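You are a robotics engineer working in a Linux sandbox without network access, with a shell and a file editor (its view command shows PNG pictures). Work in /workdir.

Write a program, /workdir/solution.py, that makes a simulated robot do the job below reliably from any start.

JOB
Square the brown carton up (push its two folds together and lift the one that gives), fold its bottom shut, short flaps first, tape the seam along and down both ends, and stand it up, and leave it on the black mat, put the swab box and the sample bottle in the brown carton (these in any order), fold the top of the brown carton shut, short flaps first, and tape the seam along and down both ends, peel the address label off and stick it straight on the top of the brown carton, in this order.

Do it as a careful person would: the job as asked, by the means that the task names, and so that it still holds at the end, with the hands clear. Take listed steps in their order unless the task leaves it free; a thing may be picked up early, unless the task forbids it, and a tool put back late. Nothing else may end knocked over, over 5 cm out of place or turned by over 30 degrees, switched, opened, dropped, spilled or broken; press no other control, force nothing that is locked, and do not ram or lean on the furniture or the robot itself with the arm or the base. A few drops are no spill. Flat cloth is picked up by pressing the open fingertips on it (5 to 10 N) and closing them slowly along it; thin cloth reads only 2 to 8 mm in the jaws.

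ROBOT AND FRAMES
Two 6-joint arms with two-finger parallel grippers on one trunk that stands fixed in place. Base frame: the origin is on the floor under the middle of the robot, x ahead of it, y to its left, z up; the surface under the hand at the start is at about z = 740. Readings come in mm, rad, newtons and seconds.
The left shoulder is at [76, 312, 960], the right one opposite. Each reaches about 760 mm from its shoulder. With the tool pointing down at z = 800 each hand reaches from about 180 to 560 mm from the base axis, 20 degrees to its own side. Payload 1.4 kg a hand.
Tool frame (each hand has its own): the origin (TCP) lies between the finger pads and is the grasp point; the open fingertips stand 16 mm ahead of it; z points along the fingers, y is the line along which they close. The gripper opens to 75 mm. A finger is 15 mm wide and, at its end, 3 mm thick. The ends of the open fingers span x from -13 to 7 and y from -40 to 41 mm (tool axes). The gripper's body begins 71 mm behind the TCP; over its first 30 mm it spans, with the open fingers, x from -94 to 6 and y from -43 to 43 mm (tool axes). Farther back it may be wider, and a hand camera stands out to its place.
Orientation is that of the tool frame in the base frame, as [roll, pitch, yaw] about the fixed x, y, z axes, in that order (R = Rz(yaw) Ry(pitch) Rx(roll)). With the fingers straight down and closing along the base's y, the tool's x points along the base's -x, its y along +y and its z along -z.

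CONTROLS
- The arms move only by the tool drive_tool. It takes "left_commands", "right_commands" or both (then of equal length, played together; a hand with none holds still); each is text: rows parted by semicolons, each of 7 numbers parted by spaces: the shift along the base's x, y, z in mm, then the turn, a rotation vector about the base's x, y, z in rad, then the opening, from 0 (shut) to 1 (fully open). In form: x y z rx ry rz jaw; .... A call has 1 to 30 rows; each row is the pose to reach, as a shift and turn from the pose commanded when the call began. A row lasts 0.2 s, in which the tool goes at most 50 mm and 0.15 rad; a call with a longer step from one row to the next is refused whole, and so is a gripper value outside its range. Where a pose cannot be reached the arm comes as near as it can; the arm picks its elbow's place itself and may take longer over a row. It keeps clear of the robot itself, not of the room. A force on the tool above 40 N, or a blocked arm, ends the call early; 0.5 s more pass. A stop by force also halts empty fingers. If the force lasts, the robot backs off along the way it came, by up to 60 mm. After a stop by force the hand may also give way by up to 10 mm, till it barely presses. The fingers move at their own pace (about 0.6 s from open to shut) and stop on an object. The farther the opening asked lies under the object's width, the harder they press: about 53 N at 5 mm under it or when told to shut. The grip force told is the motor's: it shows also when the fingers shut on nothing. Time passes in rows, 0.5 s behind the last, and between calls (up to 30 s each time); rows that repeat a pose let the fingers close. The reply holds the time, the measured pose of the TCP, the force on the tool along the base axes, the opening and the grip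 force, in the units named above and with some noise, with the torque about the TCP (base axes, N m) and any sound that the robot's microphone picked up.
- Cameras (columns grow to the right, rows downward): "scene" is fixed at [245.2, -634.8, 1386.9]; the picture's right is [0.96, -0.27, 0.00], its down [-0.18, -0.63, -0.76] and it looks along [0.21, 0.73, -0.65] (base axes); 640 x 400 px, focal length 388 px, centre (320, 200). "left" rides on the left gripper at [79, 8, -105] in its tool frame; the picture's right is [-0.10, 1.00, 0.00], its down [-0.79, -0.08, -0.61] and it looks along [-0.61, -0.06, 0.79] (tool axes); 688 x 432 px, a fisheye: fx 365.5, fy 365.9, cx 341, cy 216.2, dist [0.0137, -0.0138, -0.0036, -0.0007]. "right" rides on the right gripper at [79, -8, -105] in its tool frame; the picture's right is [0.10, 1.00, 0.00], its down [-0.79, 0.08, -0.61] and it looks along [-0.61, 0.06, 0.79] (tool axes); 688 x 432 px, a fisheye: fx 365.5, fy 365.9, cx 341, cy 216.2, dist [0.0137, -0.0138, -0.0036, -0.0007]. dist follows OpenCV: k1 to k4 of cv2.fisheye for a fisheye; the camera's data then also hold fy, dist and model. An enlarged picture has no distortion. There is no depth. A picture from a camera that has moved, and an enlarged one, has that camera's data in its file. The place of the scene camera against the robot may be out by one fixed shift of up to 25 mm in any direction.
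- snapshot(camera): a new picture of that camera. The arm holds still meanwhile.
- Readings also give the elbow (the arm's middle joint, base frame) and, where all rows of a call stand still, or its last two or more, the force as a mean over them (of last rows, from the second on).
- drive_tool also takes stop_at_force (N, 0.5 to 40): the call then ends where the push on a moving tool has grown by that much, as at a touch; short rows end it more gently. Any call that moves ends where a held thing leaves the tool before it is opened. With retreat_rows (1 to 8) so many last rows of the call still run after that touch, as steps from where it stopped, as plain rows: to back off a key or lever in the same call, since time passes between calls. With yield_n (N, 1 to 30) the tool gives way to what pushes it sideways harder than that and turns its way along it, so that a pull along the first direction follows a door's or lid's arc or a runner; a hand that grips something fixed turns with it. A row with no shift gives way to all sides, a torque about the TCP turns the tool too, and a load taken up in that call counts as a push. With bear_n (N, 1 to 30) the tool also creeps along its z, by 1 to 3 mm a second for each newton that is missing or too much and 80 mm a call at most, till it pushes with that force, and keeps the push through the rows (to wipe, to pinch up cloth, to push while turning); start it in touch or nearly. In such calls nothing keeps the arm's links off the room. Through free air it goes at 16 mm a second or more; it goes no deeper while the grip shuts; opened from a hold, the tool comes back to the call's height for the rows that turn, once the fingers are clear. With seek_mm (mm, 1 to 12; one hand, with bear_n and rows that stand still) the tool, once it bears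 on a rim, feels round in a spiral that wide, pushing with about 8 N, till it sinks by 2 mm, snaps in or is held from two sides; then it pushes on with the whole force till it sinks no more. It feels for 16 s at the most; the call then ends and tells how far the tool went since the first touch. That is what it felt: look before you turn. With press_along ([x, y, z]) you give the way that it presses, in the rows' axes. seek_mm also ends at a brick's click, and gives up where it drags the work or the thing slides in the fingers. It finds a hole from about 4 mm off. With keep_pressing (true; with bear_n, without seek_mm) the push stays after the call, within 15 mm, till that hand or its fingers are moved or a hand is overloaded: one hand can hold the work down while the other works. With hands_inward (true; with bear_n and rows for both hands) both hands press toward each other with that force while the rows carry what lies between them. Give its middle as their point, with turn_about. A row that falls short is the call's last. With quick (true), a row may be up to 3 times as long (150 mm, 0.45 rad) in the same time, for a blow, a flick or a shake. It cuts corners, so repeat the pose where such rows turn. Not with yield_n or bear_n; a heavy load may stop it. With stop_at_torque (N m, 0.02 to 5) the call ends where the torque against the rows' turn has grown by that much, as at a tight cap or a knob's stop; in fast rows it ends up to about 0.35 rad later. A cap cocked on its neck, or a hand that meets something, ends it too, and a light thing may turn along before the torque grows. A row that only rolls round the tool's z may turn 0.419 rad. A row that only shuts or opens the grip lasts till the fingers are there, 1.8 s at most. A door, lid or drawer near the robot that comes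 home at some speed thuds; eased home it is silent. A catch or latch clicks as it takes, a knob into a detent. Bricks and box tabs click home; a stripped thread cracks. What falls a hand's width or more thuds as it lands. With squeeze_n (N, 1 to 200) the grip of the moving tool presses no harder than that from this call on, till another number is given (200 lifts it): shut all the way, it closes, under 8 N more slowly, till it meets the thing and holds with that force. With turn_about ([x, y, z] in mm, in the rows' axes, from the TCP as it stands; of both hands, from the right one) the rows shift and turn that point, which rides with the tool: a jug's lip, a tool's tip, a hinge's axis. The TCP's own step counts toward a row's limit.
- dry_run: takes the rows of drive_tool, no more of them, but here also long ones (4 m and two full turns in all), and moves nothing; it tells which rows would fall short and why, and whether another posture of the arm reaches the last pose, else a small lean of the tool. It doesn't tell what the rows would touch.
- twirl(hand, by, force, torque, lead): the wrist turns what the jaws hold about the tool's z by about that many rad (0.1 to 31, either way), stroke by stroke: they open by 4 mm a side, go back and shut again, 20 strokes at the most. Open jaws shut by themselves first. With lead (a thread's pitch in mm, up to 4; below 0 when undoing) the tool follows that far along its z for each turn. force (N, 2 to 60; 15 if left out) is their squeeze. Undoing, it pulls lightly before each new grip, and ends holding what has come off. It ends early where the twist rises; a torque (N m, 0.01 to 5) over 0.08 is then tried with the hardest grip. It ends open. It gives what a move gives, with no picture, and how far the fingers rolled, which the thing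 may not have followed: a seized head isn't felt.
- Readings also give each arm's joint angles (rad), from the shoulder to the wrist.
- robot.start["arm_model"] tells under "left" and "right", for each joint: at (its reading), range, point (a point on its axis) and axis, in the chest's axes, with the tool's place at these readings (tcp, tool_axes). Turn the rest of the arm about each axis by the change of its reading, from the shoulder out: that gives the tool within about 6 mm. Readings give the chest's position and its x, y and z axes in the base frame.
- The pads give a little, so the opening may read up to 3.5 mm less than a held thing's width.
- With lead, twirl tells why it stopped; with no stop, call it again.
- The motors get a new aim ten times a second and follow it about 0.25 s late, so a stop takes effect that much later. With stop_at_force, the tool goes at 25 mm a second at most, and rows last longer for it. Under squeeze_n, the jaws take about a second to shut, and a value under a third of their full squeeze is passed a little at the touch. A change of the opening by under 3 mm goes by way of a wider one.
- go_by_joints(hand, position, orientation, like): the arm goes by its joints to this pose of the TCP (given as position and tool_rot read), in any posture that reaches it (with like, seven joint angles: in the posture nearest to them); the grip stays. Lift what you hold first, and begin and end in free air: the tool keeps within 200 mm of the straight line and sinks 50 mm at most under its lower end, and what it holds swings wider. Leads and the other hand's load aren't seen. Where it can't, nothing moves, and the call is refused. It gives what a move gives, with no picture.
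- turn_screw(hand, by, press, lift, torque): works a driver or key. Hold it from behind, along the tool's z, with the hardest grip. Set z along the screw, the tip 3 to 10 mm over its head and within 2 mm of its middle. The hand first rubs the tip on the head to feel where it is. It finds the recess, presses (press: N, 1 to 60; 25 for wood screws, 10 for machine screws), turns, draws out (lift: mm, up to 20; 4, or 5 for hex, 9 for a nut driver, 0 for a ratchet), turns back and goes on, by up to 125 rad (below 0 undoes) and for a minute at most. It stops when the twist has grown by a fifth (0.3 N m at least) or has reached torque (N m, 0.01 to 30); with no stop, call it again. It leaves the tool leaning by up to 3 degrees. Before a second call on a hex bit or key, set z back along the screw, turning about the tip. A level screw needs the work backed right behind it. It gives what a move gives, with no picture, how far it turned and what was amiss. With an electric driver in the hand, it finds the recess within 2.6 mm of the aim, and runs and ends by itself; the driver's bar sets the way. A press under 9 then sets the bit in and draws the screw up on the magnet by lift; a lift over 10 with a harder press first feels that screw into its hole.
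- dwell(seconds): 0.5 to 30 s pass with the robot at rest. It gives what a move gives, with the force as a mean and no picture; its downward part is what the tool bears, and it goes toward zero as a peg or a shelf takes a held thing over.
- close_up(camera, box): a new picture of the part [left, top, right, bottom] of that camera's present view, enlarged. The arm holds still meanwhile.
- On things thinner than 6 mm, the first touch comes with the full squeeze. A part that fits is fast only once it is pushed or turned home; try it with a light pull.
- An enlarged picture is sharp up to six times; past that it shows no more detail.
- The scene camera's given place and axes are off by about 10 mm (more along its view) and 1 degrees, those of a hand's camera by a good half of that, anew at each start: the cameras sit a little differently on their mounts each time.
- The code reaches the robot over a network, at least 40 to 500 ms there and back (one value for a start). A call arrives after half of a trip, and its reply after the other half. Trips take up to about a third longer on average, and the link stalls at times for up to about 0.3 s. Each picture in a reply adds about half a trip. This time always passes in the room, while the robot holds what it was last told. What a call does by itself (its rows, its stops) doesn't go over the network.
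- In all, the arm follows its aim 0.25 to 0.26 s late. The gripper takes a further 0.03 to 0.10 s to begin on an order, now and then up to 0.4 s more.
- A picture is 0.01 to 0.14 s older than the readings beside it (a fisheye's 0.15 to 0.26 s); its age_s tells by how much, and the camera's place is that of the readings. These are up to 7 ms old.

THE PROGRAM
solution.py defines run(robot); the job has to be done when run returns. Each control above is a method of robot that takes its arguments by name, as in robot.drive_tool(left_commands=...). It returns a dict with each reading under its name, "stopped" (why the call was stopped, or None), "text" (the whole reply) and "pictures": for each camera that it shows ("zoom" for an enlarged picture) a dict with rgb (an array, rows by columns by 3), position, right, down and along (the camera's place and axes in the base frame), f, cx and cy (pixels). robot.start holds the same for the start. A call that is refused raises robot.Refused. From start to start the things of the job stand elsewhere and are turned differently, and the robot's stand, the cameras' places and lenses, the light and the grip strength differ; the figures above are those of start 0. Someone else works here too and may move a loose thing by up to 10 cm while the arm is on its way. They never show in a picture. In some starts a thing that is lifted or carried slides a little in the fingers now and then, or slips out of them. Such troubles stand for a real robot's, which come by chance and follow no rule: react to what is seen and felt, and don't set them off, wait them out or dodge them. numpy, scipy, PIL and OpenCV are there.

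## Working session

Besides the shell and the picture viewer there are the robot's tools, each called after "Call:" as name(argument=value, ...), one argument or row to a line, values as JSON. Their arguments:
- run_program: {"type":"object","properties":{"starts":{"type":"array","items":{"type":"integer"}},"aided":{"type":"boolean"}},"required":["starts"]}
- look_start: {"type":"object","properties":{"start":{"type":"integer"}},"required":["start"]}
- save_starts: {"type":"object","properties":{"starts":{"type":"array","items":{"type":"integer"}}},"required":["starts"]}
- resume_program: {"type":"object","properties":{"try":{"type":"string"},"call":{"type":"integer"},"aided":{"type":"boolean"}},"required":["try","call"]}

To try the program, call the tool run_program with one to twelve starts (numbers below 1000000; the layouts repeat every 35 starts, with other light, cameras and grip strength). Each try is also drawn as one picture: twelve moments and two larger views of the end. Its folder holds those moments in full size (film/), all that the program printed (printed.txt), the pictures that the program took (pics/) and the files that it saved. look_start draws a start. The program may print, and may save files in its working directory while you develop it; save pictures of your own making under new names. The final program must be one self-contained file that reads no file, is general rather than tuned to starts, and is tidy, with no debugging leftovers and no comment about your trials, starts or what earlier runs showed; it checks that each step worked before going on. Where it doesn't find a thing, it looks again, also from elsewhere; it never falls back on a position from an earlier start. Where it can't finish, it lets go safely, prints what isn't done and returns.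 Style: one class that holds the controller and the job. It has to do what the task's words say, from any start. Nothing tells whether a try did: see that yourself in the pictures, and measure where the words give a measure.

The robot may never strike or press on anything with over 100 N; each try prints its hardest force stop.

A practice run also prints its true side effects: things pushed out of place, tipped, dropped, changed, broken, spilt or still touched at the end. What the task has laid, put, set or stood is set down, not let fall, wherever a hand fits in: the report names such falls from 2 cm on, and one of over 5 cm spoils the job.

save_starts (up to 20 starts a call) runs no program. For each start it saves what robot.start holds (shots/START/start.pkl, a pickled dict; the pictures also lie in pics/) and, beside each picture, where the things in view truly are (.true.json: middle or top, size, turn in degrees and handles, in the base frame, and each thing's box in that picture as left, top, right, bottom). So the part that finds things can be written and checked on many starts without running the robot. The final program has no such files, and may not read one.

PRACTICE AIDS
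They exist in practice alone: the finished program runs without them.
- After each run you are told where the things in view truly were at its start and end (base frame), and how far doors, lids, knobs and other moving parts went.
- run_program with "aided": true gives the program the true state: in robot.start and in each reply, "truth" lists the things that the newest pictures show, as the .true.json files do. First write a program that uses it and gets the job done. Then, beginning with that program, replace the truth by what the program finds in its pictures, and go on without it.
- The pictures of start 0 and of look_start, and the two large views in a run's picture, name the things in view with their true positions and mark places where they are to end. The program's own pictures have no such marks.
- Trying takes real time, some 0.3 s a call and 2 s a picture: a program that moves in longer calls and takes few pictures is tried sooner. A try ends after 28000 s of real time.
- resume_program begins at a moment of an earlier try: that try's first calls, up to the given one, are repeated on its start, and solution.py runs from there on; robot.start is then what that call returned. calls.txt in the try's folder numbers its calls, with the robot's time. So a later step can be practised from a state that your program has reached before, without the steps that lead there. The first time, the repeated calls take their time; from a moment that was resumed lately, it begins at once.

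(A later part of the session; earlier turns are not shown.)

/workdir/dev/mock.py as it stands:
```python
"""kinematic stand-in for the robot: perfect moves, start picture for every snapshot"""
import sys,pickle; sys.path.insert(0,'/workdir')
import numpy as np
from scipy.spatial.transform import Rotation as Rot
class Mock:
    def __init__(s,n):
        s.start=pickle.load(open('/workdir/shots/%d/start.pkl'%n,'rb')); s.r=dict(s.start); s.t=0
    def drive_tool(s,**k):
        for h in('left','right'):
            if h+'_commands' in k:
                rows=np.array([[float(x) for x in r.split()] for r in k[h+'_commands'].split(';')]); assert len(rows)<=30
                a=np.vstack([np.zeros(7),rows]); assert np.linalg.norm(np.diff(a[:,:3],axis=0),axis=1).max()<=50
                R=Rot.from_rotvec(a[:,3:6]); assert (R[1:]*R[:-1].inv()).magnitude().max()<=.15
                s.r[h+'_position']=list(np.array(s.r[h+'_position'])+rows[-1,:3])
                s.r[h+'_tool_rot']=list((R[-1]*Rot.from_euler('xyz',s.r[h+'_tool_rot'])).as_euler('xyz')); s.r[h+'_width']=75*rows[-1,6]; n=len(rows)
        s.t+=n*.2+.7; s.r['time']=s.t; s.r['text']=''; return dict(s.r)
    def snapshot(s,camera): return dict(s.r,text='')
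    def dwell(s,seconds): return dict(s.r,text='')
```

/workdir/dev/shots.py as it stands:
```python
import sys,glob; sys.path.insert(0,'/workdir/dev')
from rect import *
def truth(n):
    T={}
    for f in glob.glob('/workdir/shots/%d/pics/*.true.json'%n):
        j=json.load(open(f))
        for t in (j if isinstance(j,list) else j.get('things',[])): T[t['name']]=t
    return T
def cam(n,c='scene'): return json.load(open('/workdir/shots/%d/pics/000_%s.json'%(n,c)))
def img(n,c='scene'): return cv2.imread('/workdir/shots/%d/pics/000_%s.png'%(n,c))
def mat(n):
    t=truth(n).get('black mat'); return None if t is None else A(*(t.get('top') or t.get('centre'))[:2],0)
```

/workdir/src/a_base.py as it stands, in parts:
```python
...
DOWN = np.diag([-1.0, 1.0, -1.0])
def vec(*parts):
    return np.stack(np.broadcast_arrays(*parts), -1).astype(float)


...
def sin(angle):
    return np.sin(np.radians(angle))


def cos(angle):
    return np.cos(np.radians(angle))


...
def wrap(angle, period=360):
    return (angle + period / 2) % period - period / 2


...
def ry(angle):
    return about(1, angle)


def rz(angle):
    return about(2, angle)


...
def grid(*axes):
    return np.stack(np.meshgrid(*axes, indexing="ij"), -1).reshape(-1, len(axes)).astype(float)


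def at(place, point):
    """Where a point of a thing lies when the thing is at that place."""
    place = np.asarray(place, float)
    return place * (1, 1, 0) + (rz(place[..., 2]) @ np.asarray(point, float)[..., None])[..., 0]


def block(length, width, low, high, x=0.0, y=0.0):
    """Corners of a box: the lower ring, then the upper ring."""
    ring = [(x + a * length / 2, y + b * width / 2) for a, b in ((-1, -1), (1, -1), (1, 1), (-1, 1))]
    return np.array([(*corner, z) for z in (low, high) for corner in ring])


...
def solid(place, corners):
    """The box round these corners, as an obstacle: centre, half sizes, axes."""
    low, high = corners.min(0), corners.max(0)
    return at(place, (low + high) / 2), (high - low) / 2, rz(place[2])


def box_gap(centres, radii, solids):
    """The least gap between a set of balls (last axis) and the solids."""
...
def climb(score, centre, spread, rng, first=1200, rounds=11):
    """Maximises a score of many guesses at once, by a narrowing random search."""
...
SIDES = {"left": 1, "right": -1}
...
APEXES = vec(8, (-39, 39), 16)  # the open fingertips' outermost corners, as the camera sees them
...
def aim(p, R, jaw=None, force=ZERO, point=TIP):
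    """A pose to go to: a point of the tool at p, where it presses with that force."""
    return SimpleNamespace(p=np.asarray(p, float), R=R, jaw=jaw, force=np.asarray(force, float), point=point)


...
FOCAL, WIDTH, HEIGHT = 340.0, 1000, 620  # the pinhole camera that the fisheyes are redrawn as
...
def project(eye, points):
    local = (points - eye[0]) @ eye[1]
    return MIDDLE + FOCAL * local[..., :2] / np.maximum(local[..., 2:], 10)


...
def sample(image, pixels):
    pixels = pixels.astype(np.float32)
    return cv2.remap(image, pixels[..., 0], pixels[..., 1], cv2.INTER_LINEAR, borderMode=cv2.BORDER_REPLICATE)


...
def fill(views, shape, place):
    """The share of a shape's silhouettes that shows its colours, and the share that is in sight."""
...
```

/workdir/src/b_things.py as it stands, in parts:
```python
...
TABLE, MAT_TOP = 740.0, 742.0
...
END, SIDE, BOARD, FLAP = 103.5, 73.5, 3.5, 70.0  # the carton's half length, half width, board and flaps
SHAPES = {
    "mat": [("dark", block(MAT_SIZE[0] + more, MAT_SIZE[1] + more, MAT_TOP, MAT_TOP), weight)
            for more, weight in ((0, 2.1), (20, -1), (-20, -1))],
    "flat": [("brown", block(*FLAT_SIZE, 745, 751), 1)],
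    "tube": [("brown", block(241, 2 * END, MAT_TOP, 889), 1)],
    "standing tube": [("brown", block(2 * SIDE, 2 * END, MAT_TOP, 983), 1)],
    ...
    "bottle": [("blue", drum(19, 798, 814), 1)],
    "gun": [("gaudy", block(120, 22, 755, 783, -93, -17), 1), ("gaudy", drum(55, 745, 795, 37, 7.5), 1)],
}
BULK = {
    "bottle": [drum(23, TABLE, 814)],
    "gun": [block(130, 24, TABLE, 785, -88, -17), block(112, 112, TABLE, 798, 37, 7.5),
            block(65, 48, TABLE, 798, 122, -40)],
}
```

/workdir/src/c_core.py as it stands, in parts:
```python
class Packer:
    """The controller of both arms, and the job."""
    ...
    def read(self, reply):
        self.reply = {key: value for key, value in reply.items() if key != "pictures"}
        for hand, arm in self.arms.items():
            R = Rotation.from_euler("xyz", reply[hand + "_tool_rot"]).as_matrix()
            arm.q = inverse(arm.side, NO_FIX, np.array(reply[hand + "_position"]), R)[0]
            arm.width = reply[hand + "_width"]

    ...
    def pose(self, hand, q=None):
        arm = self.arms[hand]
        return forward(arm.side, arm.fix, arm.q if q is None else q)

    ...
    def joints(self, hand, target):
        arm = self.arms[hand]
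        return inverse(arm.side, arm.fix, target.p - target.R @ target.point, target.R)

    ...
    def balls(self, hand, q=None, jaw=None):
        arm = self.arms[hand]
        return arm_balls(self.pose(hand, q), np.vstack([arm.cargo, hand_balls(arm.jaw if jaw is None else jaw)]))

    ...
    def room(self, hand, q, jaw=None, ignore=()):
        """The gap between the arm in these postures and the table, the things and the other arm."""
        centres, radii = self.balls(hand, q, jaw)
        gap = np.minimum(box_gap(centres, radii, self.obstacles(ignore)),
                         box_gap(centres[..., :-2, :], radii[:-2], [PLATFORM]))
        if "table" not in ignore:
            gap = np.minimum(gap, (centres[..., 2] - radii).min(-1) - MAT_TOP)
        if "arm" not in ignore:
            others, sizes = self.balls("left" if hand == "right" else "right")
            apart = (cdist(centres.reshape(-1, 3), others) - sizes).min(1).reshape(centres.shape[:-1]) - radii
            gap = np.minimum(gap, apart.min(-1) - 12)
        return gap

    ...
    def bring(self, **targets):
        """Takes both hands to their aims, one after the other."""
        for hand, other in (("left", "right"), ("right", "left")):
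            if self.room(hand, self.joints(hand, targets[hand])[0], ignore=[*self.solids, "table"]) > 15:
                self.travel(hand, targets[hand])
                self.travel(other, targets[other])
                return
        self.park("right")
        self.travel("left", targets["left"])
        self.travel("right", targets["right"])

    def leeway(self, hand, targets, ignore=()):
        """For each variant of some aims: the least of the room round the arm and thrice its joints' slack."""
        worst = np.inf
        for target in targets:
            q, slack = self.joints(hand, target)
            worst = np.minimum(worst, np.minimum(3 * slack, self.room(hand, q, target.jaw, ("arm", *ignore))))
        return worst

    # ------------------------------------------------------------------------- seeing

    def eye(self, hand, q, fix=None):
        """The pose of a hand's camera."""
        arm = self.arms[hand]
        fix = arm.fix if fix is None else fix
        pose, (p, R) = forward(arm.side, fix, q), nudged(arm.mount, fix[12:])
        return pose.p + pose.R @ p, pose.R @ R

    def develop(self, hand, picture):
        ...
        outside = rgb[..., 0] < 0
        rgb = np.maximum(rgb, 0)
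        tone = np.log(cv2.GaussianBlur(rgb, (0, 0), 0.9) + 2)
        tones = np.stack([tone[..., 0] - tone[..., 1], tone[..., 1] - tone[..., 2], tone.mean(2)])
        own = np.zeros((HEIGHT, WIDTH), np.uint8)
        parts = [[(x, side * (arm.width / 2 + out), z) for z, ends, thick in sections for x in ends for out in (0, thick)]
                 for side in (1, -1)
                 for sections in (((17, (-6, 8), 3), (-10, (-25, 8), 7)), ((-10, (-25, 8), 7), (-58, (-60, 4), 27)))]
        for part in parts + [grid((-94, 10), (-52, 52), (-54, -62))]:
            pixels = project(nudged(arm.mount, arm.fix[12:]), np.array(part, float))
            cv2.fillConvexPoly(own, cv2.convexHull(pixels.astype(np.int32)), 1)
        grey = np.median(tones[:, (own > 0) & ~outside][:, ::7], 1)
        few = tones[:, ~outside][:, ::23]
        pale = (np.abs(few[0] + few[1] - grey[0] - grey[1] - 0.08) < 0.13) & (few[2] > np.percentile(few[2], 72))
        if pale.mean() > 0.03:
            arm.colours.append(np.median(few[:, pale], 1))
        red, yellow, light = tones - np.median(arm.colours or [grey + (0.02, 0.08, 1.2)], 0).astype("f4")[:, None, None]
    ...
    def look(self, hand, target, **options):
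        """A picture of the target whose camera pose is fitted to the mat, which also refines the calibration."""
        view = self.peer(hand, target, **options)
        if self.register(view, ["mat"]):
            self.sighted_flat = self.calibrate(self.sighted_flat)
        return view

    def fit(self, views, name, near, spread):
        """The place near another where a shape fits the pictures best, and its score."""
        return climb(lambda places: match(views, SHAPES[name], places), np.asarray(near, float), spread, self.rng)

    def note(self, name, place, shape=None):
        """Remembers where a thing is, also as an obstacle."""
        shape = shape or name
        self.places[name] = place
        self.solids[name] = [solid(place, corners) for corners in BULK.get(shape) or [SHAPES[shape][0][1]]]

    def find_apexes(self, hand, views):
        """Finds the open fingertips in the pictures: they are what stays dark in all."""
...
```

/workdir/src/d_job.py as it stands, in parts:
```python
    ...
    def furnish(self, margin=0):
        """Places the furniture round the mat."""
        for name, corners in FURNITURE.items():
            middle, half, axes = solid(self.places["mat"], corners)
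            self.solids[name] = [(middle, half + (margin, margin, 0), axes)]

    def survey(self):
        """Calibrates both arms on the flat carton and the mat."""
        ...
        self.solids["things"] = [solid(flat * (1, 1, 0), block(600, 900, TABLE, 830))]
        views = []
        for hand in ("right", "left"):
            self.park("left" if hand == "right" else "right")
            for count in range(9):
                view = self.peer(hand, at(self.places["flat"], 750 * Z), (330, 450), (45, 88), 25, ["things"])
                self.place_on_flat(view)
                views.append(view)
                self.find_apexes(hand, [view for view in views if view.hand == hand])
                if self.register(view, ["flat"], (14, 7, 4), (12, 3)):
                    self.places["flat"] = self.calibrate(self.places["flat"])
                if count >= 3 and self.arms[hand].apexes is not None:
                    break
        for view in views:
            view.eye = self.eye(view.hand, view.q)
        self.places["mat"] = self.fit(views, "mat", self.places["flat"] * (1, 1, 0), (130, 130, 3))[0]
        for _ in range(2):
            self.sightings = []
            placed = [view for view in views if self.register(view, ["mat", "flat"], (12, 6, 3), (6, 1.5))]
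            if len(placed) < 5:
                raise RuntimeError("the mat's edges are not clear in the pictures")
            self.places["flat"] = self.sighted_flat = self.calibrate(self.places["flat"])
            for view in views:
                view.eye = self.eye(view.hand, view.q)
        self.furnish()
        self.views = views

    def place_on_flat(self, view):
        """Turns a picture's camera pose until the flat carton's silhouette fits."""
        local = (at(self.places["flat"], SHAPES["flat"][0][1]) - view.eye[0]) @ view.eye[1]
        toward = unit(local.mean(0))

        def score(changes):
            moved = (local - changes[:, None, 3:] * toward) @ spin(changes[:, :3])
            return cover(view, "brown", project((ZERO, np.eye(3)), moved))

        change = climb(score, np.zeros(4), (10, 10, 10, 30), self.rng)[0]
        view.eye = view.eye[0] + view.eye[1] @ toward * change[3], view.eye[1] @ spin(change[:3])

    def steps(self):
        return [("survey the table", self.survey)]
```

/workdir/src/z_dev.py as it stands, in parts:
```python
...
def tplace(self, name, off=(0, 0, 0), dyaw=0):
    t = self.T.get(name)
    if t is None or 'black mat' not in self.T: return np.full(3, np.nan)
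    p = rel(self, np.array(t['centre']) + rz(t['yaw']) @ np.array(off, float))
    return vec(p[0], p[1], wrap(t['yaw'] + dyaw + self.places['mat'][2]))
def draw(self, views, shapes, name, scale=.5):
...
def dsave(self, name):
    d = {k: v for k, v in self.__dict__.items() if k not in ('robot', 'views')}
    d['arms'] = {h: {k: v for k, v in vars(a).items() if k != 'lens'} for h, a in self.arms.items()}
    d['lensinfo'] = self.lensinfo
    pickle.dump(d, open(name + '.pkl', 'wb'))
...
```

View /workdir/start0/pics/000_scene.png

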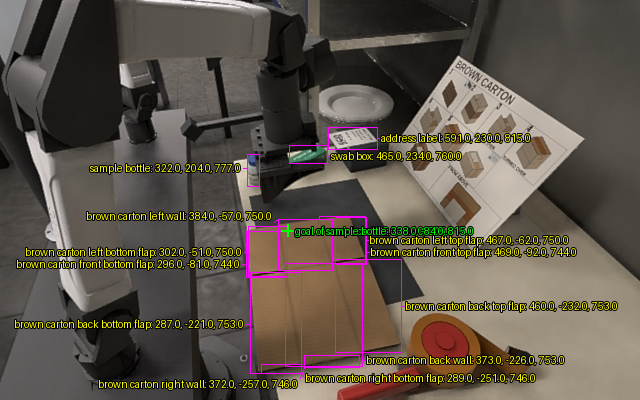

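```bash
cd /workdir && cat > dev/hold1.py <<'EOF'
import sys; sys.path.insert(0,'/workdir/dev')
from mock import *
exec(open('/workdir/src/a_base.py').read()+open('/workdir/src/b_things.py').read()+open('/workdir/src/c_core.py').read()+open('/workdir/src/d_job.py').read())
np.set_printoptions(precision=0,suppress=True,linewidth=200)
P=Packer(Mock(3)); rng=np.random.default_rng(0)
FL=rz(180)@DOWN; GRIP=vec(-52,-17,-3); ROLLER=vec(141,-50,0); PT=FL.T@(ROLLER-GRIP)
def Gof(phi):
    gx=Y*cos(phi)-Z*sin(phi); gy=-Y*sin(phi)-Z*cos(phi); return np.c_[gx,gy,np.cross(gx,gy)]
S=[(141,-50,z,12.5) for z in(-15,0,15)]+[(125,-30,z,7) for z in(-20,0,20)]+[(x,-17,0,17) for x in range(-140,-30,20)]+[(37+30*cos(a),7.5+30*sin(a),0,31) for a in range(0,360,45)]+[(105,-30,0,22)]
S=np.array(S,float); P.arms['right'].cargo=np.c_[(S[:,:3]-GRIP)@FL,S[:,3]]
def gun(C,y,z,phi): return aim(at(C,vec(0,y,z)),rz(C[2])@Gof(phi)@FL,0,point=PT)
def test(C,top,phi,M):
    P.places['mat']=M; P.furnish(); P.solids['carton']=[solid(C,block(147,207,742,top))]
    far=[gun(C,END+18,top+12,phi),gun(C,END+12,top-50,phi)]
    near=[gun(C,-END-25,top-54,62),gun(C,-END-12,top+19,62),gun(C,-END+45,top+12,62),gun(C,-END+135,top+12,105),gun(C,END-15,top+12,130),gun(C,END+25,top-50,112)]
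    sl=[P.joints('right',a)[1] for a in near+far]
    RB=[P.balls('right',P.joints('right',a)[0],0) for a in far]; rc=np.vstack([b[0] for b in RB]); rr=np.concatenate([b[1] for b in RB])
    n=6000; x=rng.uniform(-55,55,n); y=rng.uniform(-85,60,n); az=rng.uniform(-130,30,n); t=rng.uniform(0,70,n); ro=rng.uniform(-120,120,n)
    A=aim(at(C,vec(x,y,top)),rz(az)@ry(-t)@DOWN@rz(ro),0); q,s=P.joints('left',A); k=s>6; 
    q=q[k]; par=np.c_[x,y,az,t,ro][k]; c,r=P.balls('left',q,0)
    g=(cdist(c.reshape(-1,3),rc)-rr).min(1).reshape(c.shape[:2])-r; g=g.min(1)
    rm=np.minimum(P.room('left',q,0,('arm','carton'))+10,100*(box_gap(c[:,4:],r[4:],P.solids['carton'])>-3)); g=np.minimum(g,rm)
    kn=P.pose('left',q).origins[:,3,2]
    i=g.argmax()
    print('C',C,top,'phi',phi,'slackR',np.array(sl),'gap %.0f'%g[i],par[i],'q',q[i],'knuckle z %.0f'%kn[i])
for top in(916,849):
  for C in((410,-45,0),(410,-100,0),(470,-70,0),(470,-130,0),(410,-45,20),(410,-45,-15),(470,-70,20),(470,-70,-15)):
    for phi in(140,160): test(vec(*C),top,phi,vec(C[0]+20,C[1]+40,0))
EOF
python3 dev/hold1.py
```

```text
C [410. -45.   0.] 916 phi 140 slackR [11. 25. 24. 29. 20. 21. 17. 17.] gap 8 [-46.  56. -26.  17.  -1.] q [-44.  27.  82.  55.   5. -18.] knuckle z 1175
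C [410. -45.   0.] 916 phi 160 slackR [ 11.  25.  24.  29.  20.  21. -17.  -4.] gap 50 [-43. -62. -13.  41. -59.] q [-58.  24.  96.  29.  28. -96.] knuckle z 1132
C [ 410. -100.    0.] 916 phi 140 slackR [13. 26. 23. 34. 22. 24. 19. 19.] gap -5 [-36.  34. -37.  30. -29.] q [-48.  26.  87.  38.   6. -39.] knuckle z 1158
C [ 410. -100.    0.] 916 phi 160 slackR [13. 26. 23. 34. 22. 24. 17. 17.] gap 41 [-44.  -5. -68.  39. -30.] q [-47.  28.  88.  27. -13. -13.] knuckle z 1141
C [470. -70.   0.] 916 phi 140 slackR [23. 34. 33. 38. 27. 29. 21. 24.] gap -3 [-43.  57. -45.  29.  -8.] q [-39.  29.  81.  41.  -3.  -3.] knuckle z 1163
C [470. -70.   0.] 916 phi 160 slackR [ 23.  34.  33.  38.  27.  29. -15.  -1.] gap 60 [-29. -14. -14.  36. -36.] q [-48.  35.  76.  38.  19. -65.] knuckle z 1148
C [ 470. -130.    0.] 916 phi 140 slackR [26. 36. 32. 45. 31. 33. 27. 27.] gap -18 [-54.  53. -20.  30. -53.] q [-46.  32.  79.  43.  13. -76.] knuckle z 1154
C [ 470. -130.    0.] 916 phi 160 slackR [26. 36. 32. 45. 31. 33. 24. 24.] gap 32 [-31.  46. -37.  37. -16.] q [-45.  35.  76.  33.   5. -22.] knuckle z 1148
C [410. -45.  20.] 916 phi 140 slackR [32. 41. 35. 52. 35. 37. 30. 31.] gap -11 [ 23.  44. -47.  26. -44.] q [-35.  26.  85.  43.  -5. -33.] knuckle z 1161
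C [410. -45.  20.] 916 phi 160 slackR [32. 41. 35. 52. 35. 37. 27. 27.] gap 9 [-47.  56.   1.  52. -43.] q [-60.   8. 121.  19.  44. -91.] knuckle z 1116
C [410. -45. -15.] 916 phi 140 slackR [  4.  21.  22.  13.   9.  10. -47. -24.] gap 30 [-52. -75. -59.  29.  40.] q [-59.  29.  83.  39.   0.  40.] knuckle z 1157
C [410. -45. -15.] 916 phi 160 slackR [  4.  21.  22.  13.   9.  10. -94. -80.] gap 60 [-34. -74.  10.  29. -42.] q [ -59.   39.   65.   65.   27. -108.] knuckle z 1165
C [470. -70.  20.] 916 phi 140 slackR [35. 52. 47. 56. 44. 47. 38. 39.] gap -25 [  6.  49. -40.  21. -58.] q [-34.  41.  61.  57.  -2. -52.] knuckle z 1164
C [470. -70.  20.] 916 phi 160 slackR [35. 52. 47. 56. 44. 47. 34. 35.] gap 22 [-21.  31.   1.  52. -39.] q [-51.  24.  99.  18.  38. -77.] knuckle z 1115
C [470. -70. -15.] 916 phi 140 slackR [ 10.  25.  27.  22.   9.  17. -55. -32.] gap 21 [-53. -58. -39.  29.  51.] q [-56.  42.  62.  48.   8.  36.] knuckle z 1155
C [470. -70. -15.] 916 phi 160 slackR [  10.   25.   27.   22.    9.   17. -101.  -86.] gap 60 [-43. -59.   6.  40. -53.] q [ -57.   39.   70.   50.   35. -109.] knuckle z 1142
C [410. -45.   0.] 849 phi 140 slackR [ 3. 12. 12. 29. 20. 21. 17. 17.] gap 25 [-30.   1. -36.  20. -34.] q [-44.  35.  85.  40.   3. -42.] knuckle z 1103
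C [410. -45.   0.] 849 phi 160 slackR [  3.  12.  12.  29.  20.  21. -10.  -6.] gap 60 [-26. -36. -57.  30. 107.] q [-54.  27. 108.  15.  -1. 109.] knuckle z 1064
C [ 410. -100.    0.] 849 phi 140 slackR [ 5. 13. 11. 34. 22. 24. 19. 19.] gap 12 [-48.   0. -52.  21. -57.] q [-48.  40.  79.  40.  -1. -53.] knuckle z 1097
C [ 410. -100.    0.] 849 phi 160 slackR [ 5. 13. 11. 34. 22. 24. 17. 17.] gap 54 [-29.  21. -31.  26. -22.] q [-49.  37.  84.  34.   8. -38.] knuckle z 1098
C [470. -70.   0.] 849 phi 140 slackR [ 8. 23. 22. 38. 27. 29. 24. 24.] gap 10 [-17.   6. -53.  28. -53.] q [-37.  45.  72.  36.  -7. -39.] knuckle z 1090
C [470. -70.   0.] 849 phi 160 slackR [ 8. 23. 22. 38. 27. 29. -7. -4.] gap 60 [ 30. -50. -32.  43. -32.] q [-43.  48.  73.  16.   7. -40.] knuckle z 1062
C [ 470. -130.    0.] 849 phi 140 slackR [10. 26. 22. 45. 31. 33. 27. 27.] gap 6 [-55.  59. -78.  26.  12.] q [-45.  43.  72.  43. -14.  42.] knuckle z 1102
C [ 470. -130.    0.] 849 phi 160 slackR [10. 26. 22. 45. 31. 33. 24. 24.] gap 40 [-26.  35. -43.  26. -28.] q [-44.  50.  61.  43.   0. -28.] knuckle z 1097
C [410. -45.  20.] 849 phi 140 slackR [12. 31. 26. 41. 35. 33. 30. 31.] gap 9 [-51.  50. -14.  29.   6.] q [-53.  24. 103.  29.  17. -28.] knuckle z 1098
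C [410. -45.  20.] 849 phi 160 slackR [12. 31. 26. 41. 35. 33. 27. 27.] gap 11 [-54.  45. -37.  48. -33.] q [-48.  12. 133. -12.   9. -41.] knuckle z 1051
C [410. -45. -15.] 849 phi 140 slackR [ -9.   6.   9.  13.   9.  10. -31. -17.] gap 42 [-49. -31. -54.  16.  40.] q [-54.  39.  79.  47.   0.  39.] knuckle z 1105
C [410. -45. -15.] 849 phi 160 slackR [ -9.   6.   9.  13.   9.  10. -87. -82.] gap 60 [  6. -58.  13.  31. -12.] q [-55.  52.  57.  58.  29. -76.] knuckle z 1100
C [470. -70.  20.] 849 phi 140 slackR [19. 36. 33. 45. 42. 33. 38. 31.] gap -1 [-46.  59.   5.  42.  37.] q [-55.  37.  89.  30.  36. -15.] knuckle z 1076
C [470. -70.  20.] 849 phi 160 slackR [19. 36. 33. 45. 42. 33. 34. 29.] gap 37 [-41.  49. -17.  48.  -7.] q [-50.  26. 111.   1.  23. -30.] knuckle z 1060
C [470. -70. -15.] 849 phi 140 slackR [  2.  12.  16.  22.  16.  17. -38. -24.] gap 28 [-52. -50. -67.  23.  39.] q [-51.  47.  66.  45.  -6.  54.] knuckle z 1100
C [470. -70. -15.] 849 phi 160 slackR [  2.  12.  16.  22.  16.  17. -94. -89.] gap 60 [-51. -79. -38.  25.  63.] q [-58.  52.  59.  46.   8.  45.] knuckle z 1091
```

```bash
cd /workdir && cat > dev/hold2.py <<'EOF'
exec(open('/workdir/dev/hold1.py').read().split('def test')[0])
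def test(C,top):
    P.places['mat']=vec(C[0]+20,C[1]+40,0); P.furnish(); P.solids['carton']=[solid(C,block(147,207,742,top))]
    near=[gun(C,-END-25,top-54,62),gun(C,-END-12,top+19,62),gun(C,-END+45,top+12,62),gun(C,-END+135,top+12,105),gun(C,END-15,top+12,130),gun(C,END+25,top-50,112)]
    sl=min(P.joints('right',a)[1] for a in near)
    for phi in range(175,125,-5):
        far=[gun(C,END+22,top,phi),gun(C,END+12,top-60,phi)]
        if min(P.joints('right',a)[1] for a in far)>6 and P.leeway('right',far,('carton',))>8: break
    far=[gun(C,END+18,top-5,phi),gun(C,END+12,top-60,phi)]
    RB=[P.balls('right',P.joints('right',a)[0],0) for a in far]; rc=np.vstack([b[0] for b in RB]); rr=np.concatenate([b[1] for b in RB])
    n=2500; x=rng.uniform(-30,30,n); y=rng.uniform(-70,40,n); az=rng.uniform(-90,10,n); t=rng.uniform(10,45,n); ro=rng.uniform(-90,90,n)
    A=aim(at(C,vec(x,y,top)),rz(az)@ry(-t)@DOWN@rz(ro),0); q,s=P.joints('left',A); k=s>6; 
    q=q[k]; par=np.c_[x,y,az,t,ro][k]; c,r=P.balls('left',q,0)
    g=(cdist(c.reshape(-1,3),rc)-rr).min(1).reshape(c.shape[:2])-r; g=g.min(1)
    i=g.argmax()
    return 'ph%d s%2.0f g%3.0f'%(phi,sl,g[i])
for top in(916,849):
 for yaw in(0,-6,8):
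  print(top,yaw)
  for y in(-41,-60,-80,-100,-130):
    print('  y',y,' | '.join(test(vec(x,y,yaw),top) for x in(380,410,440,470,500)))
EOF
python3 dev/hold2.py; python3 - <<'EOF'
import sys; sys.path.insert(0,'/workdir/dev')
from shots import *
import collections
o=[]
for n in range(35):
    T=truth(n); m=mat(n); c=T.get('brown carton')
    o.append('%d:(%s) y%s'%(n,'?' if m is None else '%d,%d'%tuple(m[:2]),c and int(c['yaw']+90)))
print(' '.join(o))
EOF
```

```text
916 0
  y -41 ph145 s 7 g 27 | ph140 s11 g 20 | ph135 s16 g  4 | ph130 s22 g-13 | ph130 s28 g-18
  y -60 ph160 s 7 g 40 | ph150 s11 g 39 | ph145 s17 g 24 | ph140 s22 g  6 | ph135 s29 g-11
  y -80 ph175 s 8 g 45 | ph165 s12 g 60 | ph160 s17 g 57 | ph150 s23 g 28 | ph140 s29 g -3
  y -100 ph175 s 9 g 46 | ph175 s13 g 71 | ph175 s18 g 81 | ph165 s24 g 65 | ph155 s30 g 33
  y -130 ph175 s11 g 53 | ph175 s15 g 64 | ph175 s20 g 71 | ph175 s26 g 70 | ph175 s32 g 72
916 -6
  y -41 ph135 s 4 g 11 | ph130 s 7 g -4 | ph130 s12 g -6 | ph130 s17 g -2 | ph130 s 5 g -5
  y -60 ph145 s 4 g 32 | ph140 s 7 g 16 | ph135 s12 g -0 | ph130 s17 g-17 | ph130 s22 g -9
  y -80 ph155 s 4 g 49 | ph150 s 7 g 37 | ph140 s12 g  6 | ph135 s17 g-10 | ph130 s23 g-24
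  y -100 ph170 s 5 g 68 | ph160 s 8 g 55 | ph150 s13 g 28 | ph145 s18 g 10 | ph135 s24 g-21
  y -130 ph175 s 6 g 68 | ph175 s10 g 72 | ph175 s14 g 77 | ph160 s19 g 40 | ph150 s25 g 11
916 8
  y -41 ph170 s13 g  2 | ph165 s18 g 26 | ph160 s24 g 47 | ph155 s31 g 51 | ph145 s33 g 17
  y -60 ph170 s14 g  3 | ph170 s19 g 29 | ph175 s25 g 56 | ph170 s31 g 69 | ph160 s33 g 57
  y -80 ph170 s15 g  9 | ph170 s20 g 29 | ph175 s26 g 55 | ph175 s32 g 74 | ph175 s33 g 80
  y -100 ph170 s16 g 18 | ph170 s21 g 36 | ph175 s27 g 60 | ph175 s33 g 69 | ph175 s33 g 75
  y -130 ph170 s19 g 26 | ph170 s24 g 41 | ph175 s29 g 52 | ph175 s33 g 62 | ph175 s34 g 64
849 0
  y -41 ph150 s-4 g 37 | ph145 s 3 g 47 | ph145 s 6 g 53 | ph140 s 8 g 34 | ph135 s11 g 13
  y -60 ph155 s-3 g 42 | ph155 s 3 g 59 | ph150 s 6 g 57 | ph145 s 8 g 38 | ph140 s11 g 19
  y -80 ph155 s-2 g 42 | ph165 s 4 g 74 | ph160 s 7 g 74 | ph155 s 9 g 58 | ph150 s11 g 42
  y -100 ph155 s-1 g 42 | ph165 s 5 g 69 | ph170 s 7 g 85 | ph165 s 9 g 75 | ph155 s11 g 46
  y -130 ph155 s 2 g 37 | ph165 s 6 g 60 | ph175 s 8 g 81 | ph175 s10 g 79 | ph175 s12 g 82
849 -6
  y -41 ph140 s-9 g 42 | ph135 s-3 g 28 | ph130 s 3 g 10 | ph130 s 6 g  8 | ph130 s 8 g 13
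  y -60 ph150 s-9 g 56 | ph145 s-3 g 48 | ph140 s 3 g 32 | ph135 s 6 g 15 | ph130 s 8 g -2
  y -80 ph155 s-8 g 62 | ph150 s-2 g 51 | ph145 s 4 g 35 | ph140 s 7 g 18 | ph135 s 9 g  4
  y -100 ph165 s-7 g 74 | ph160 s-1 g 67 | ph155 s 5 g 55 | ph150 s 7 g 37 | ph140 s 9 g  8
  y -130 ph170 s-5 g 72 | ph175 s 1 g 84 | ph170 s 6 g 75 | ph165 s 7 g 65 | ph155 s 9 g 36
849 8
  y -41 ph155 s 5 g  6 | ph155 s 7 g 32 | ph160 s 9 g 57 | ph155 s12 g 67 | ph150 s15 g 55
  y -60 ph155 s 6 g 13 | ph155 s 7 g 34 | ph160 s 9 g 57 | ph170 s12 g 89 | ph160 s15 g 73
  y -80 ph155 s 6 g 21 | ph155 s 7 g 32 | ph160 s10 g 54 | ph170 s12 g 80 | ph175 s15 g 99
  y -100 ph155 s 6 g 24 | ph155 s 8 g 34 | ph160 s10 g 50 | ph175 s13 g 82 | ph175 s16 g 84
  y -130 ph155 s 7 g 29 | ph155 s 9 g 37 | ph160 s11 g 50 | ph175 s14 g 73 | ph175 s17 g 73
0:(435,-50) y-4 1:(435,-50) y0 2:(485,0) yNone 3:(385,0) y0 4:(435,-50) y58 5:(435,-50) y26 6:(335,0) y6 7:(385,0) y-1 8:(435,0) y0 9:(435,-50) y-1 10:(485,0) y21 11:(485,-50) y-28 12:(485,-100) y12 13:(435,-50) y9 14:(385,-50) y33 15:(485,0) y9 16:(535,-150) y-26 17:(435,0) y11 18:(335,-50) y-9 19:(485,-100) y12 20:(435,-50) y22 21:(435,50) y0 22:(385,0) y0 23:(435,-50) y25 24:(385,50) y-8 25:(485,-150) y11 26:(335,-50) y116 27:(435,-50) y11 28:(435,50) y0 29:(385,-50) y-17 30:(435,-50) y-14 31:(335,50) y1 32:(485,0) yNone 33:(485,-100) y0 34:(485,50) yNone
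```

```bash
cd /workdir && ls runs/054_start3 runs/054_start3/pics | head -50; cat runs/054_start3/log.txt; python3 - <<'EOF'
import sys; sys.path.insert(0,'/workdir/dev')
from shots import *
T=truth(0)
for k,v in T.items(): print(k,{a:b for a,b in v.items() if a not in('name','box')})
EOF
```

```text
runs/054_start3:
calls.txt
film
film.png
log.txt
pics
printed.txt
solution.py
survey.jpg
surveyed.pkl
views.pkl

runs/054_start3/pics:
000_left.json
000_left.png
000_right.json
000_right.png
000_scene.json
000_scene.png
003_right.json
003_right.png
006_right.json
006_right.png
008_right.json
008_right.png
011_right.json
011_right.png
016_left.json
016_left.png
019_left.json
019_left.png
021_left.json
021_left.png
024_left.json
024_left.png
mat [394.9  -2.1  -0. ] [385.0, 0.0, 742.0] flat err [-0.1 -1.5  0.3] 8 8
left [-0.4  1.  -1.2 -1.3  1.2 -1.7 -0.2  0.4  1.2  0.3 -0.6 -0.1 -2.5  0.5 -1.4  0.3  0.1  0.5] [ 1.4 -5.9  1.5 -7.4]
right [-0.2  0.4 -1.2 -0.8 -1.2 -0.8  0.2 -0.4  0.5 -0.3 -0.  -0.   1.   2.   5.8 -0.  -0.7 -0.8] [-10.8   3.3  -4.9   6.3]
gun [2.3 1.2 1.9] [0.84, 0.19]
box [0.1 1.4 0.2] [0.77, 0.19]
bottle [  0.7   3.7 -29. ] [0.85, 0.04]
calls 19 cpu 4 time 35.5
brown carton {'centre': [382.0, -87.0, 744.0], 'size': [200.0, 101.0, 4.0], 'yaw': -94.0, 'tilt': 0, 'foot_top_z': [742.0, 745.0]}
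black mat {'top': [435.0, -50.0, 742.0], 'size': [390.0, 290.0], 'yaw': -90.0}
swab box {'centre': [465.0, 234.0, 760.0], 'size': [105.0, 45.0, 40.0], 'yaw': 28.0, 'tilt': 0, 'foot_top_z': [740.0, 780.0]}
brown carton inside {'top': [338.0, -84.0, 815.0], 'size': [188.0, 128.0], 'yaw': -94.0}
sample bottle {'centre': [322.0, 204.0, 777.0], 'size': [46.0, 46.0, 74.0], 'yaw': -44.0, 'tilt': 0, 'foot_top_z': [740.0, 814.0]}
address label {'centre': [591.0, 230.0, 815.0], 'size': [76.0, 114.0, 0.0], 'yaw': -86.0, 'tilt': 0, 'foot_top_z': [814.0, 816.0]}
brown carton left bottom flap {'centre': [302.0, -51.0, 750.0], 'handles': [[273.0, -72.0, 751.0]], 'moves': 'turns', 'axis': [-0.06, -1.0, 0.03], 'pivot': [338.0, -54.0, 750.0], 'now': 0.0, 'shut_open': [90.0, 0.0]}
brown carton front bottom flap {'centre': [296.0, -81.0, 744.0], 'handles': [[271.0, -47.0, 744.0]], 'moves': 'turns', 'axis': [0.06, 1.0, 0.0], 'pivot': [332.0, -83.0, 744.0], 'now': 0.0, 'shut_open': [90.0, 0.0]}
brown carton left wall {'centre': [384.0, -57.0, 750.0], 'moves': 'turns', 'axis': [-1.0, 0.06, 0.0], 'pivot': [380.0, -127.0, 751.0], 'now': 2.0, 'shut_open': [90.0, 0.0]}
brown carton back bottom flap {'centre': [287.0, -221.0, 753.0], 'handles': [[258.0, -251.0, 753.0]], 'moves': 'turns', 'axis': [-0.06, -1.0, 0.0], 'pivot': [323.0, -223.0, 753.0], 'now': 0.0, 'shut_open': [90.0, 0.0]}
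brown carton back wall {'centre': [373.0, -226.0, 753.0], 'moves': 'turns', 'axis': [-1.0, 0.06, 0.0], 'pivot': [367.0, -326.0, 751.0], 'now': 178.0, 'shut_open': [90.0, 0.0]}
brown carton right bottom flap {'centre': [289.0, -251.0, 746.0], 'handles': [[264.0, -227.0, 745.0]], 'moves': 'turns', 'axis': [0.06, 1.0, -0.03], 'pivot': [325.0, -253.0, 746.0], 'now': -0.0, 'shut_open': [90.0, 0.0]}
brown carton left top flap {'centre': [467.0, -62.0, 750.0], 'handles': [[494.0, -64.0, 750.0]], 'moves': 'turns', 'axis': [0.06, 1.0, -0.03], 'pivot': [431.0, -60.0, 750.0], 'now': 0.0, 'shut_open': [90.0, 0.0]}
brown carton right wall {'centre': [372.0, -257.0, 746.0], 'moves': 'turns', 'axis': [-1.0, 0.06, 0.0], 'pivot': [376.0, -187.0, 745.0], 'now': 2.0, 'shut_open': [90.0, 0.0]}
brown carton front top flap {'centre': [469.0, -92.0, 744.0], 'handles': [[496.0, -94.0, 744.0]], 'moves': 'turns', 'axis': [-0.06, -1.0, 0.0], 'pivot': [433.0, -90.0, 744.0], 'now': 0.0, 'shut_open': [90.0, 0.0]}
brown carton back top flap {'centre': [460.0, -232.0, 753.0], 'handles': [[487.0, -234.0, 753.0]], 'moves': 'turns', 'axis': [0.06, 1.0, 0.0], 'pivot': [424.0, -230.0, 753.0], 'now': 0.0, 'shut_open': [90.0, 0.0]}
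```

View /workdir/runs/054_start3/survey.jpg

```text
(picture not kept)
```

```bash
cd /workdir && python3 - <<'EOF'
import re
s=open('src/c_core.py').read()
s=s.replace('for part in parts + [grid((-94, 10), (-52, 52), (-54, -62))]:','for part in parts + [grid((-94, 6), (-50, 50), (-61, -63))]:')
s=s.replace('''        if "table" not in ignore:
            gap = np.minimum(gap, (centres[..., 2] - radii).min(-1) - MAT_TOP)
''','''        bulky = radii > (9 if "fingers" in ignore else 0)
        gap = np.minimum(gap, (centres[..., 2] - radii)[..., bulky].min(-1) - MAT_TOP)
''')
s=s.replace('ignore=[*self.solids, "table"]','ignore=[*self.solids, "fingers"]')
a=s.index('    def leeway('); b=s.index('    # ------------------------------------------------------------------------- seeing')
s=s[:a]+'''    def leeway(self, ways, ignore=()):
        """For each variant of the hands' aims: the least of the room round the arms and thrice the joints' slack."""
        worst = np.inf
        for hand, way in ways.items():
            for target in way:
                q, slack = self.joints(hand, target)
                room = self.room(hand, q, target.jaw, ("arm", "fingers", *ignore))
                worst = np.minimum(worst, np.minimum(3 * slack, room))
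        return worst

    def choose(self, leeway, liked, low, high, enough=25):
        """Of a plan's settings within bounds, those with enough leeway that lie nearest to the liked ones."""
        liked, low, high = (np.array(values, float) for values in (liked, low, high))

        def score(settings):
            inside = settings.clip(low, high)
            cost = (((settings - liked) / (high - low + 1e-6)) ** 2).sum(1)
            return np.minimum(leeway(*inside.T), enough) - 12 * cost

        best = climb(score, (low + high) / 2, (high - low) / 2, self.rng, 500, 7)[0].clip(low, high)
        return best, float(leeway(*best[:, None])[0])

'''+s[b:]
open('src/c_core.py','w').write(s)

s=open('src/b_things.py').read()
s=s.replace('''37, 7.5), 1)],
}
BULK = {''','''37, 7.5), 1)],
    "label": [("white", block(114, 76, 815, 815), 1), ("dark", block(118, 120, TABLE, 814, 26), 1),
              ("dark", block(114, 76, 815, 815), -2)],
}
HAUNTS = {  # the hand that handles a thing, and the middle and spread of its places round the mat
    "gun": ("right", (50, -320, 0), (170, 130, 180)),
    "box": ("left", (0, 240, 0), (230, 160, 90)),
    "bottle": ("left", (20, 210, 0), (250, 190, 0)),
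    "label": ("left", (130, 270, 0), (130, 110, 50)),
}
BULK = {
    "label": [block(142, 120, TABLE, 816, 14)],''')
open('src/b_things.py','w').write(s)

s=open('src/d_job.py').read()
s=s.replace('''                self.find_apexes(hand, [view for view in views if view.hand == hand])
''','''                if count >= 3:
                    self.find_apexes(hand, [view for view in views if view.hand == hand])
''')
s=s.replace('''                if count >= 3 and self.arms[hand].apexes is not None:''','''                if self.arms[hand].apexes is not None:''')
s=s.replace('''        self.furnish()
        self.views = views
''','''        self.furnish()
        self.places["flat"] = self.right_way_round(views, self.places["flat"])
        for hand, side in SIDES.items():
            views.append(self.look(hand, at(self.places["mat"], (40, 270 * side, 770)), ignore=["things"]))
        for name, (_, middle, spread) in HAUNTS.items():
            self.note(name, self.fit(views, name, self.places["mat"] + middle, spread, 4000)[0])
        self.homes = dict(self.places)
        del self.solids["things"]
        self.note("carton", self.places["flat"], "flat")
        self.views = views

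    @staticmethod
    def right_way_round(views, flat):
        """Of the flat carton's two headings, the one that has the slots between its upper flaps at its left."""
        def slots(place):
            lines = grid(np.arange(22, 39, 2), np.r_[-112:-59:4, 60:113:4], [751])[:, (1, 0, 2)].reshape(9, -1, 3)
            depth = 0
            for view in views:
                pixels = project(view.eye, at(place, lines)).clip(-1, WIDTH)
                clear = sample(view.hidden.astype(np.float32), pixels).max(0) == 0
                light = sample(view.light, pixels)[:, clear].sum(1)
                depth += np.median(light) - light.min()
            return depth

        return max((vec(*flat[:2], wrap(flat[2] + turn)) for turn in (0, 180)), key=slots)
''')
open('src/d_job.py','w').write(s)
s=open('src/c_core.py').read()
s=s.replace('''    def fit(self, views, name, near, spread):''','''    def fit(self, views, name, near, spread, first=1200):''')
s=s.replace('''np.asarray(near, float), spread, self.rng)''','''np.asarray(near, float), spread, self.rng,
                     first)''')
open('src/c_core.py','w').write(s)
EOF
cat > src/hook.py <<'EOF'
def run(robot):
    sys.stdout = open('log.txt', 'w', buffering=1); t0 = time.process_time()
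    self = Packer(robot); self.n = 0; self.T = {t['name']: t for t in robot.start.get('truth') or []}
    self.lensinfo = {h: {k: v for k, v in robot.start['pictures'][h].items() if k != 'rgb'} for h in SIDES}
    try:
        self.survey()
        V = self.views
        f = tplace(self, 'brown carton', (70, 0, 0), 90)
        print('mat', self.places['mat'] - vec(*self.T['black mat']['top'][:2], 0), 'flat', self.places['flat'] - f, 'views', len(V), len(self.sightings), 'apex', *[(a.apexes - project(a.mount, APEXES)).ravel().round().astype(int) if a.apexes is not None else None for a in self.arms.values()])
        S = [('mat', self.places['mat']), ('flat', self.places['flat'])]
        o = []
        for n, tn, dy in (('gun', 'red tape gun', 0), ('box', 'swab box', 0), ('bottle', 'sample bottle', 0), ('label', 'address label', 90)):
            p = self.places[n]; e = p - tplace(self, tn, dyaw=dy); e[2] = wrap(e[2], 180 if n == 'box' else 360) * (n != 'bottle')
            o.append('%s %s %.2f' % (n, e.round().astype(int), fill(V, SHAPES[n][:1], p)[0])); S.append((n, p))
        print(*o)
        draw(self, V, S, 'survey')
        for v in V: v.maps = {}; v.sums = {}; v.rgb = v.rgb.astype('u1'); v.red, v.yellow, v.light = (x.astype('f2') for x in (v.red, v.yellow, v.light))
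        pickle.dump(V, open('views.pkl', 'wb')); dsave(self, 'surveyed')
    except Exception: traceback.print_exc(file=sys.stdout)
    print('calls', self.n, 'cpu %.0f' % (time.process_time() - t0), 'time', self.reply['time'])
EOF
./build
```

```text
982 solution.py
```

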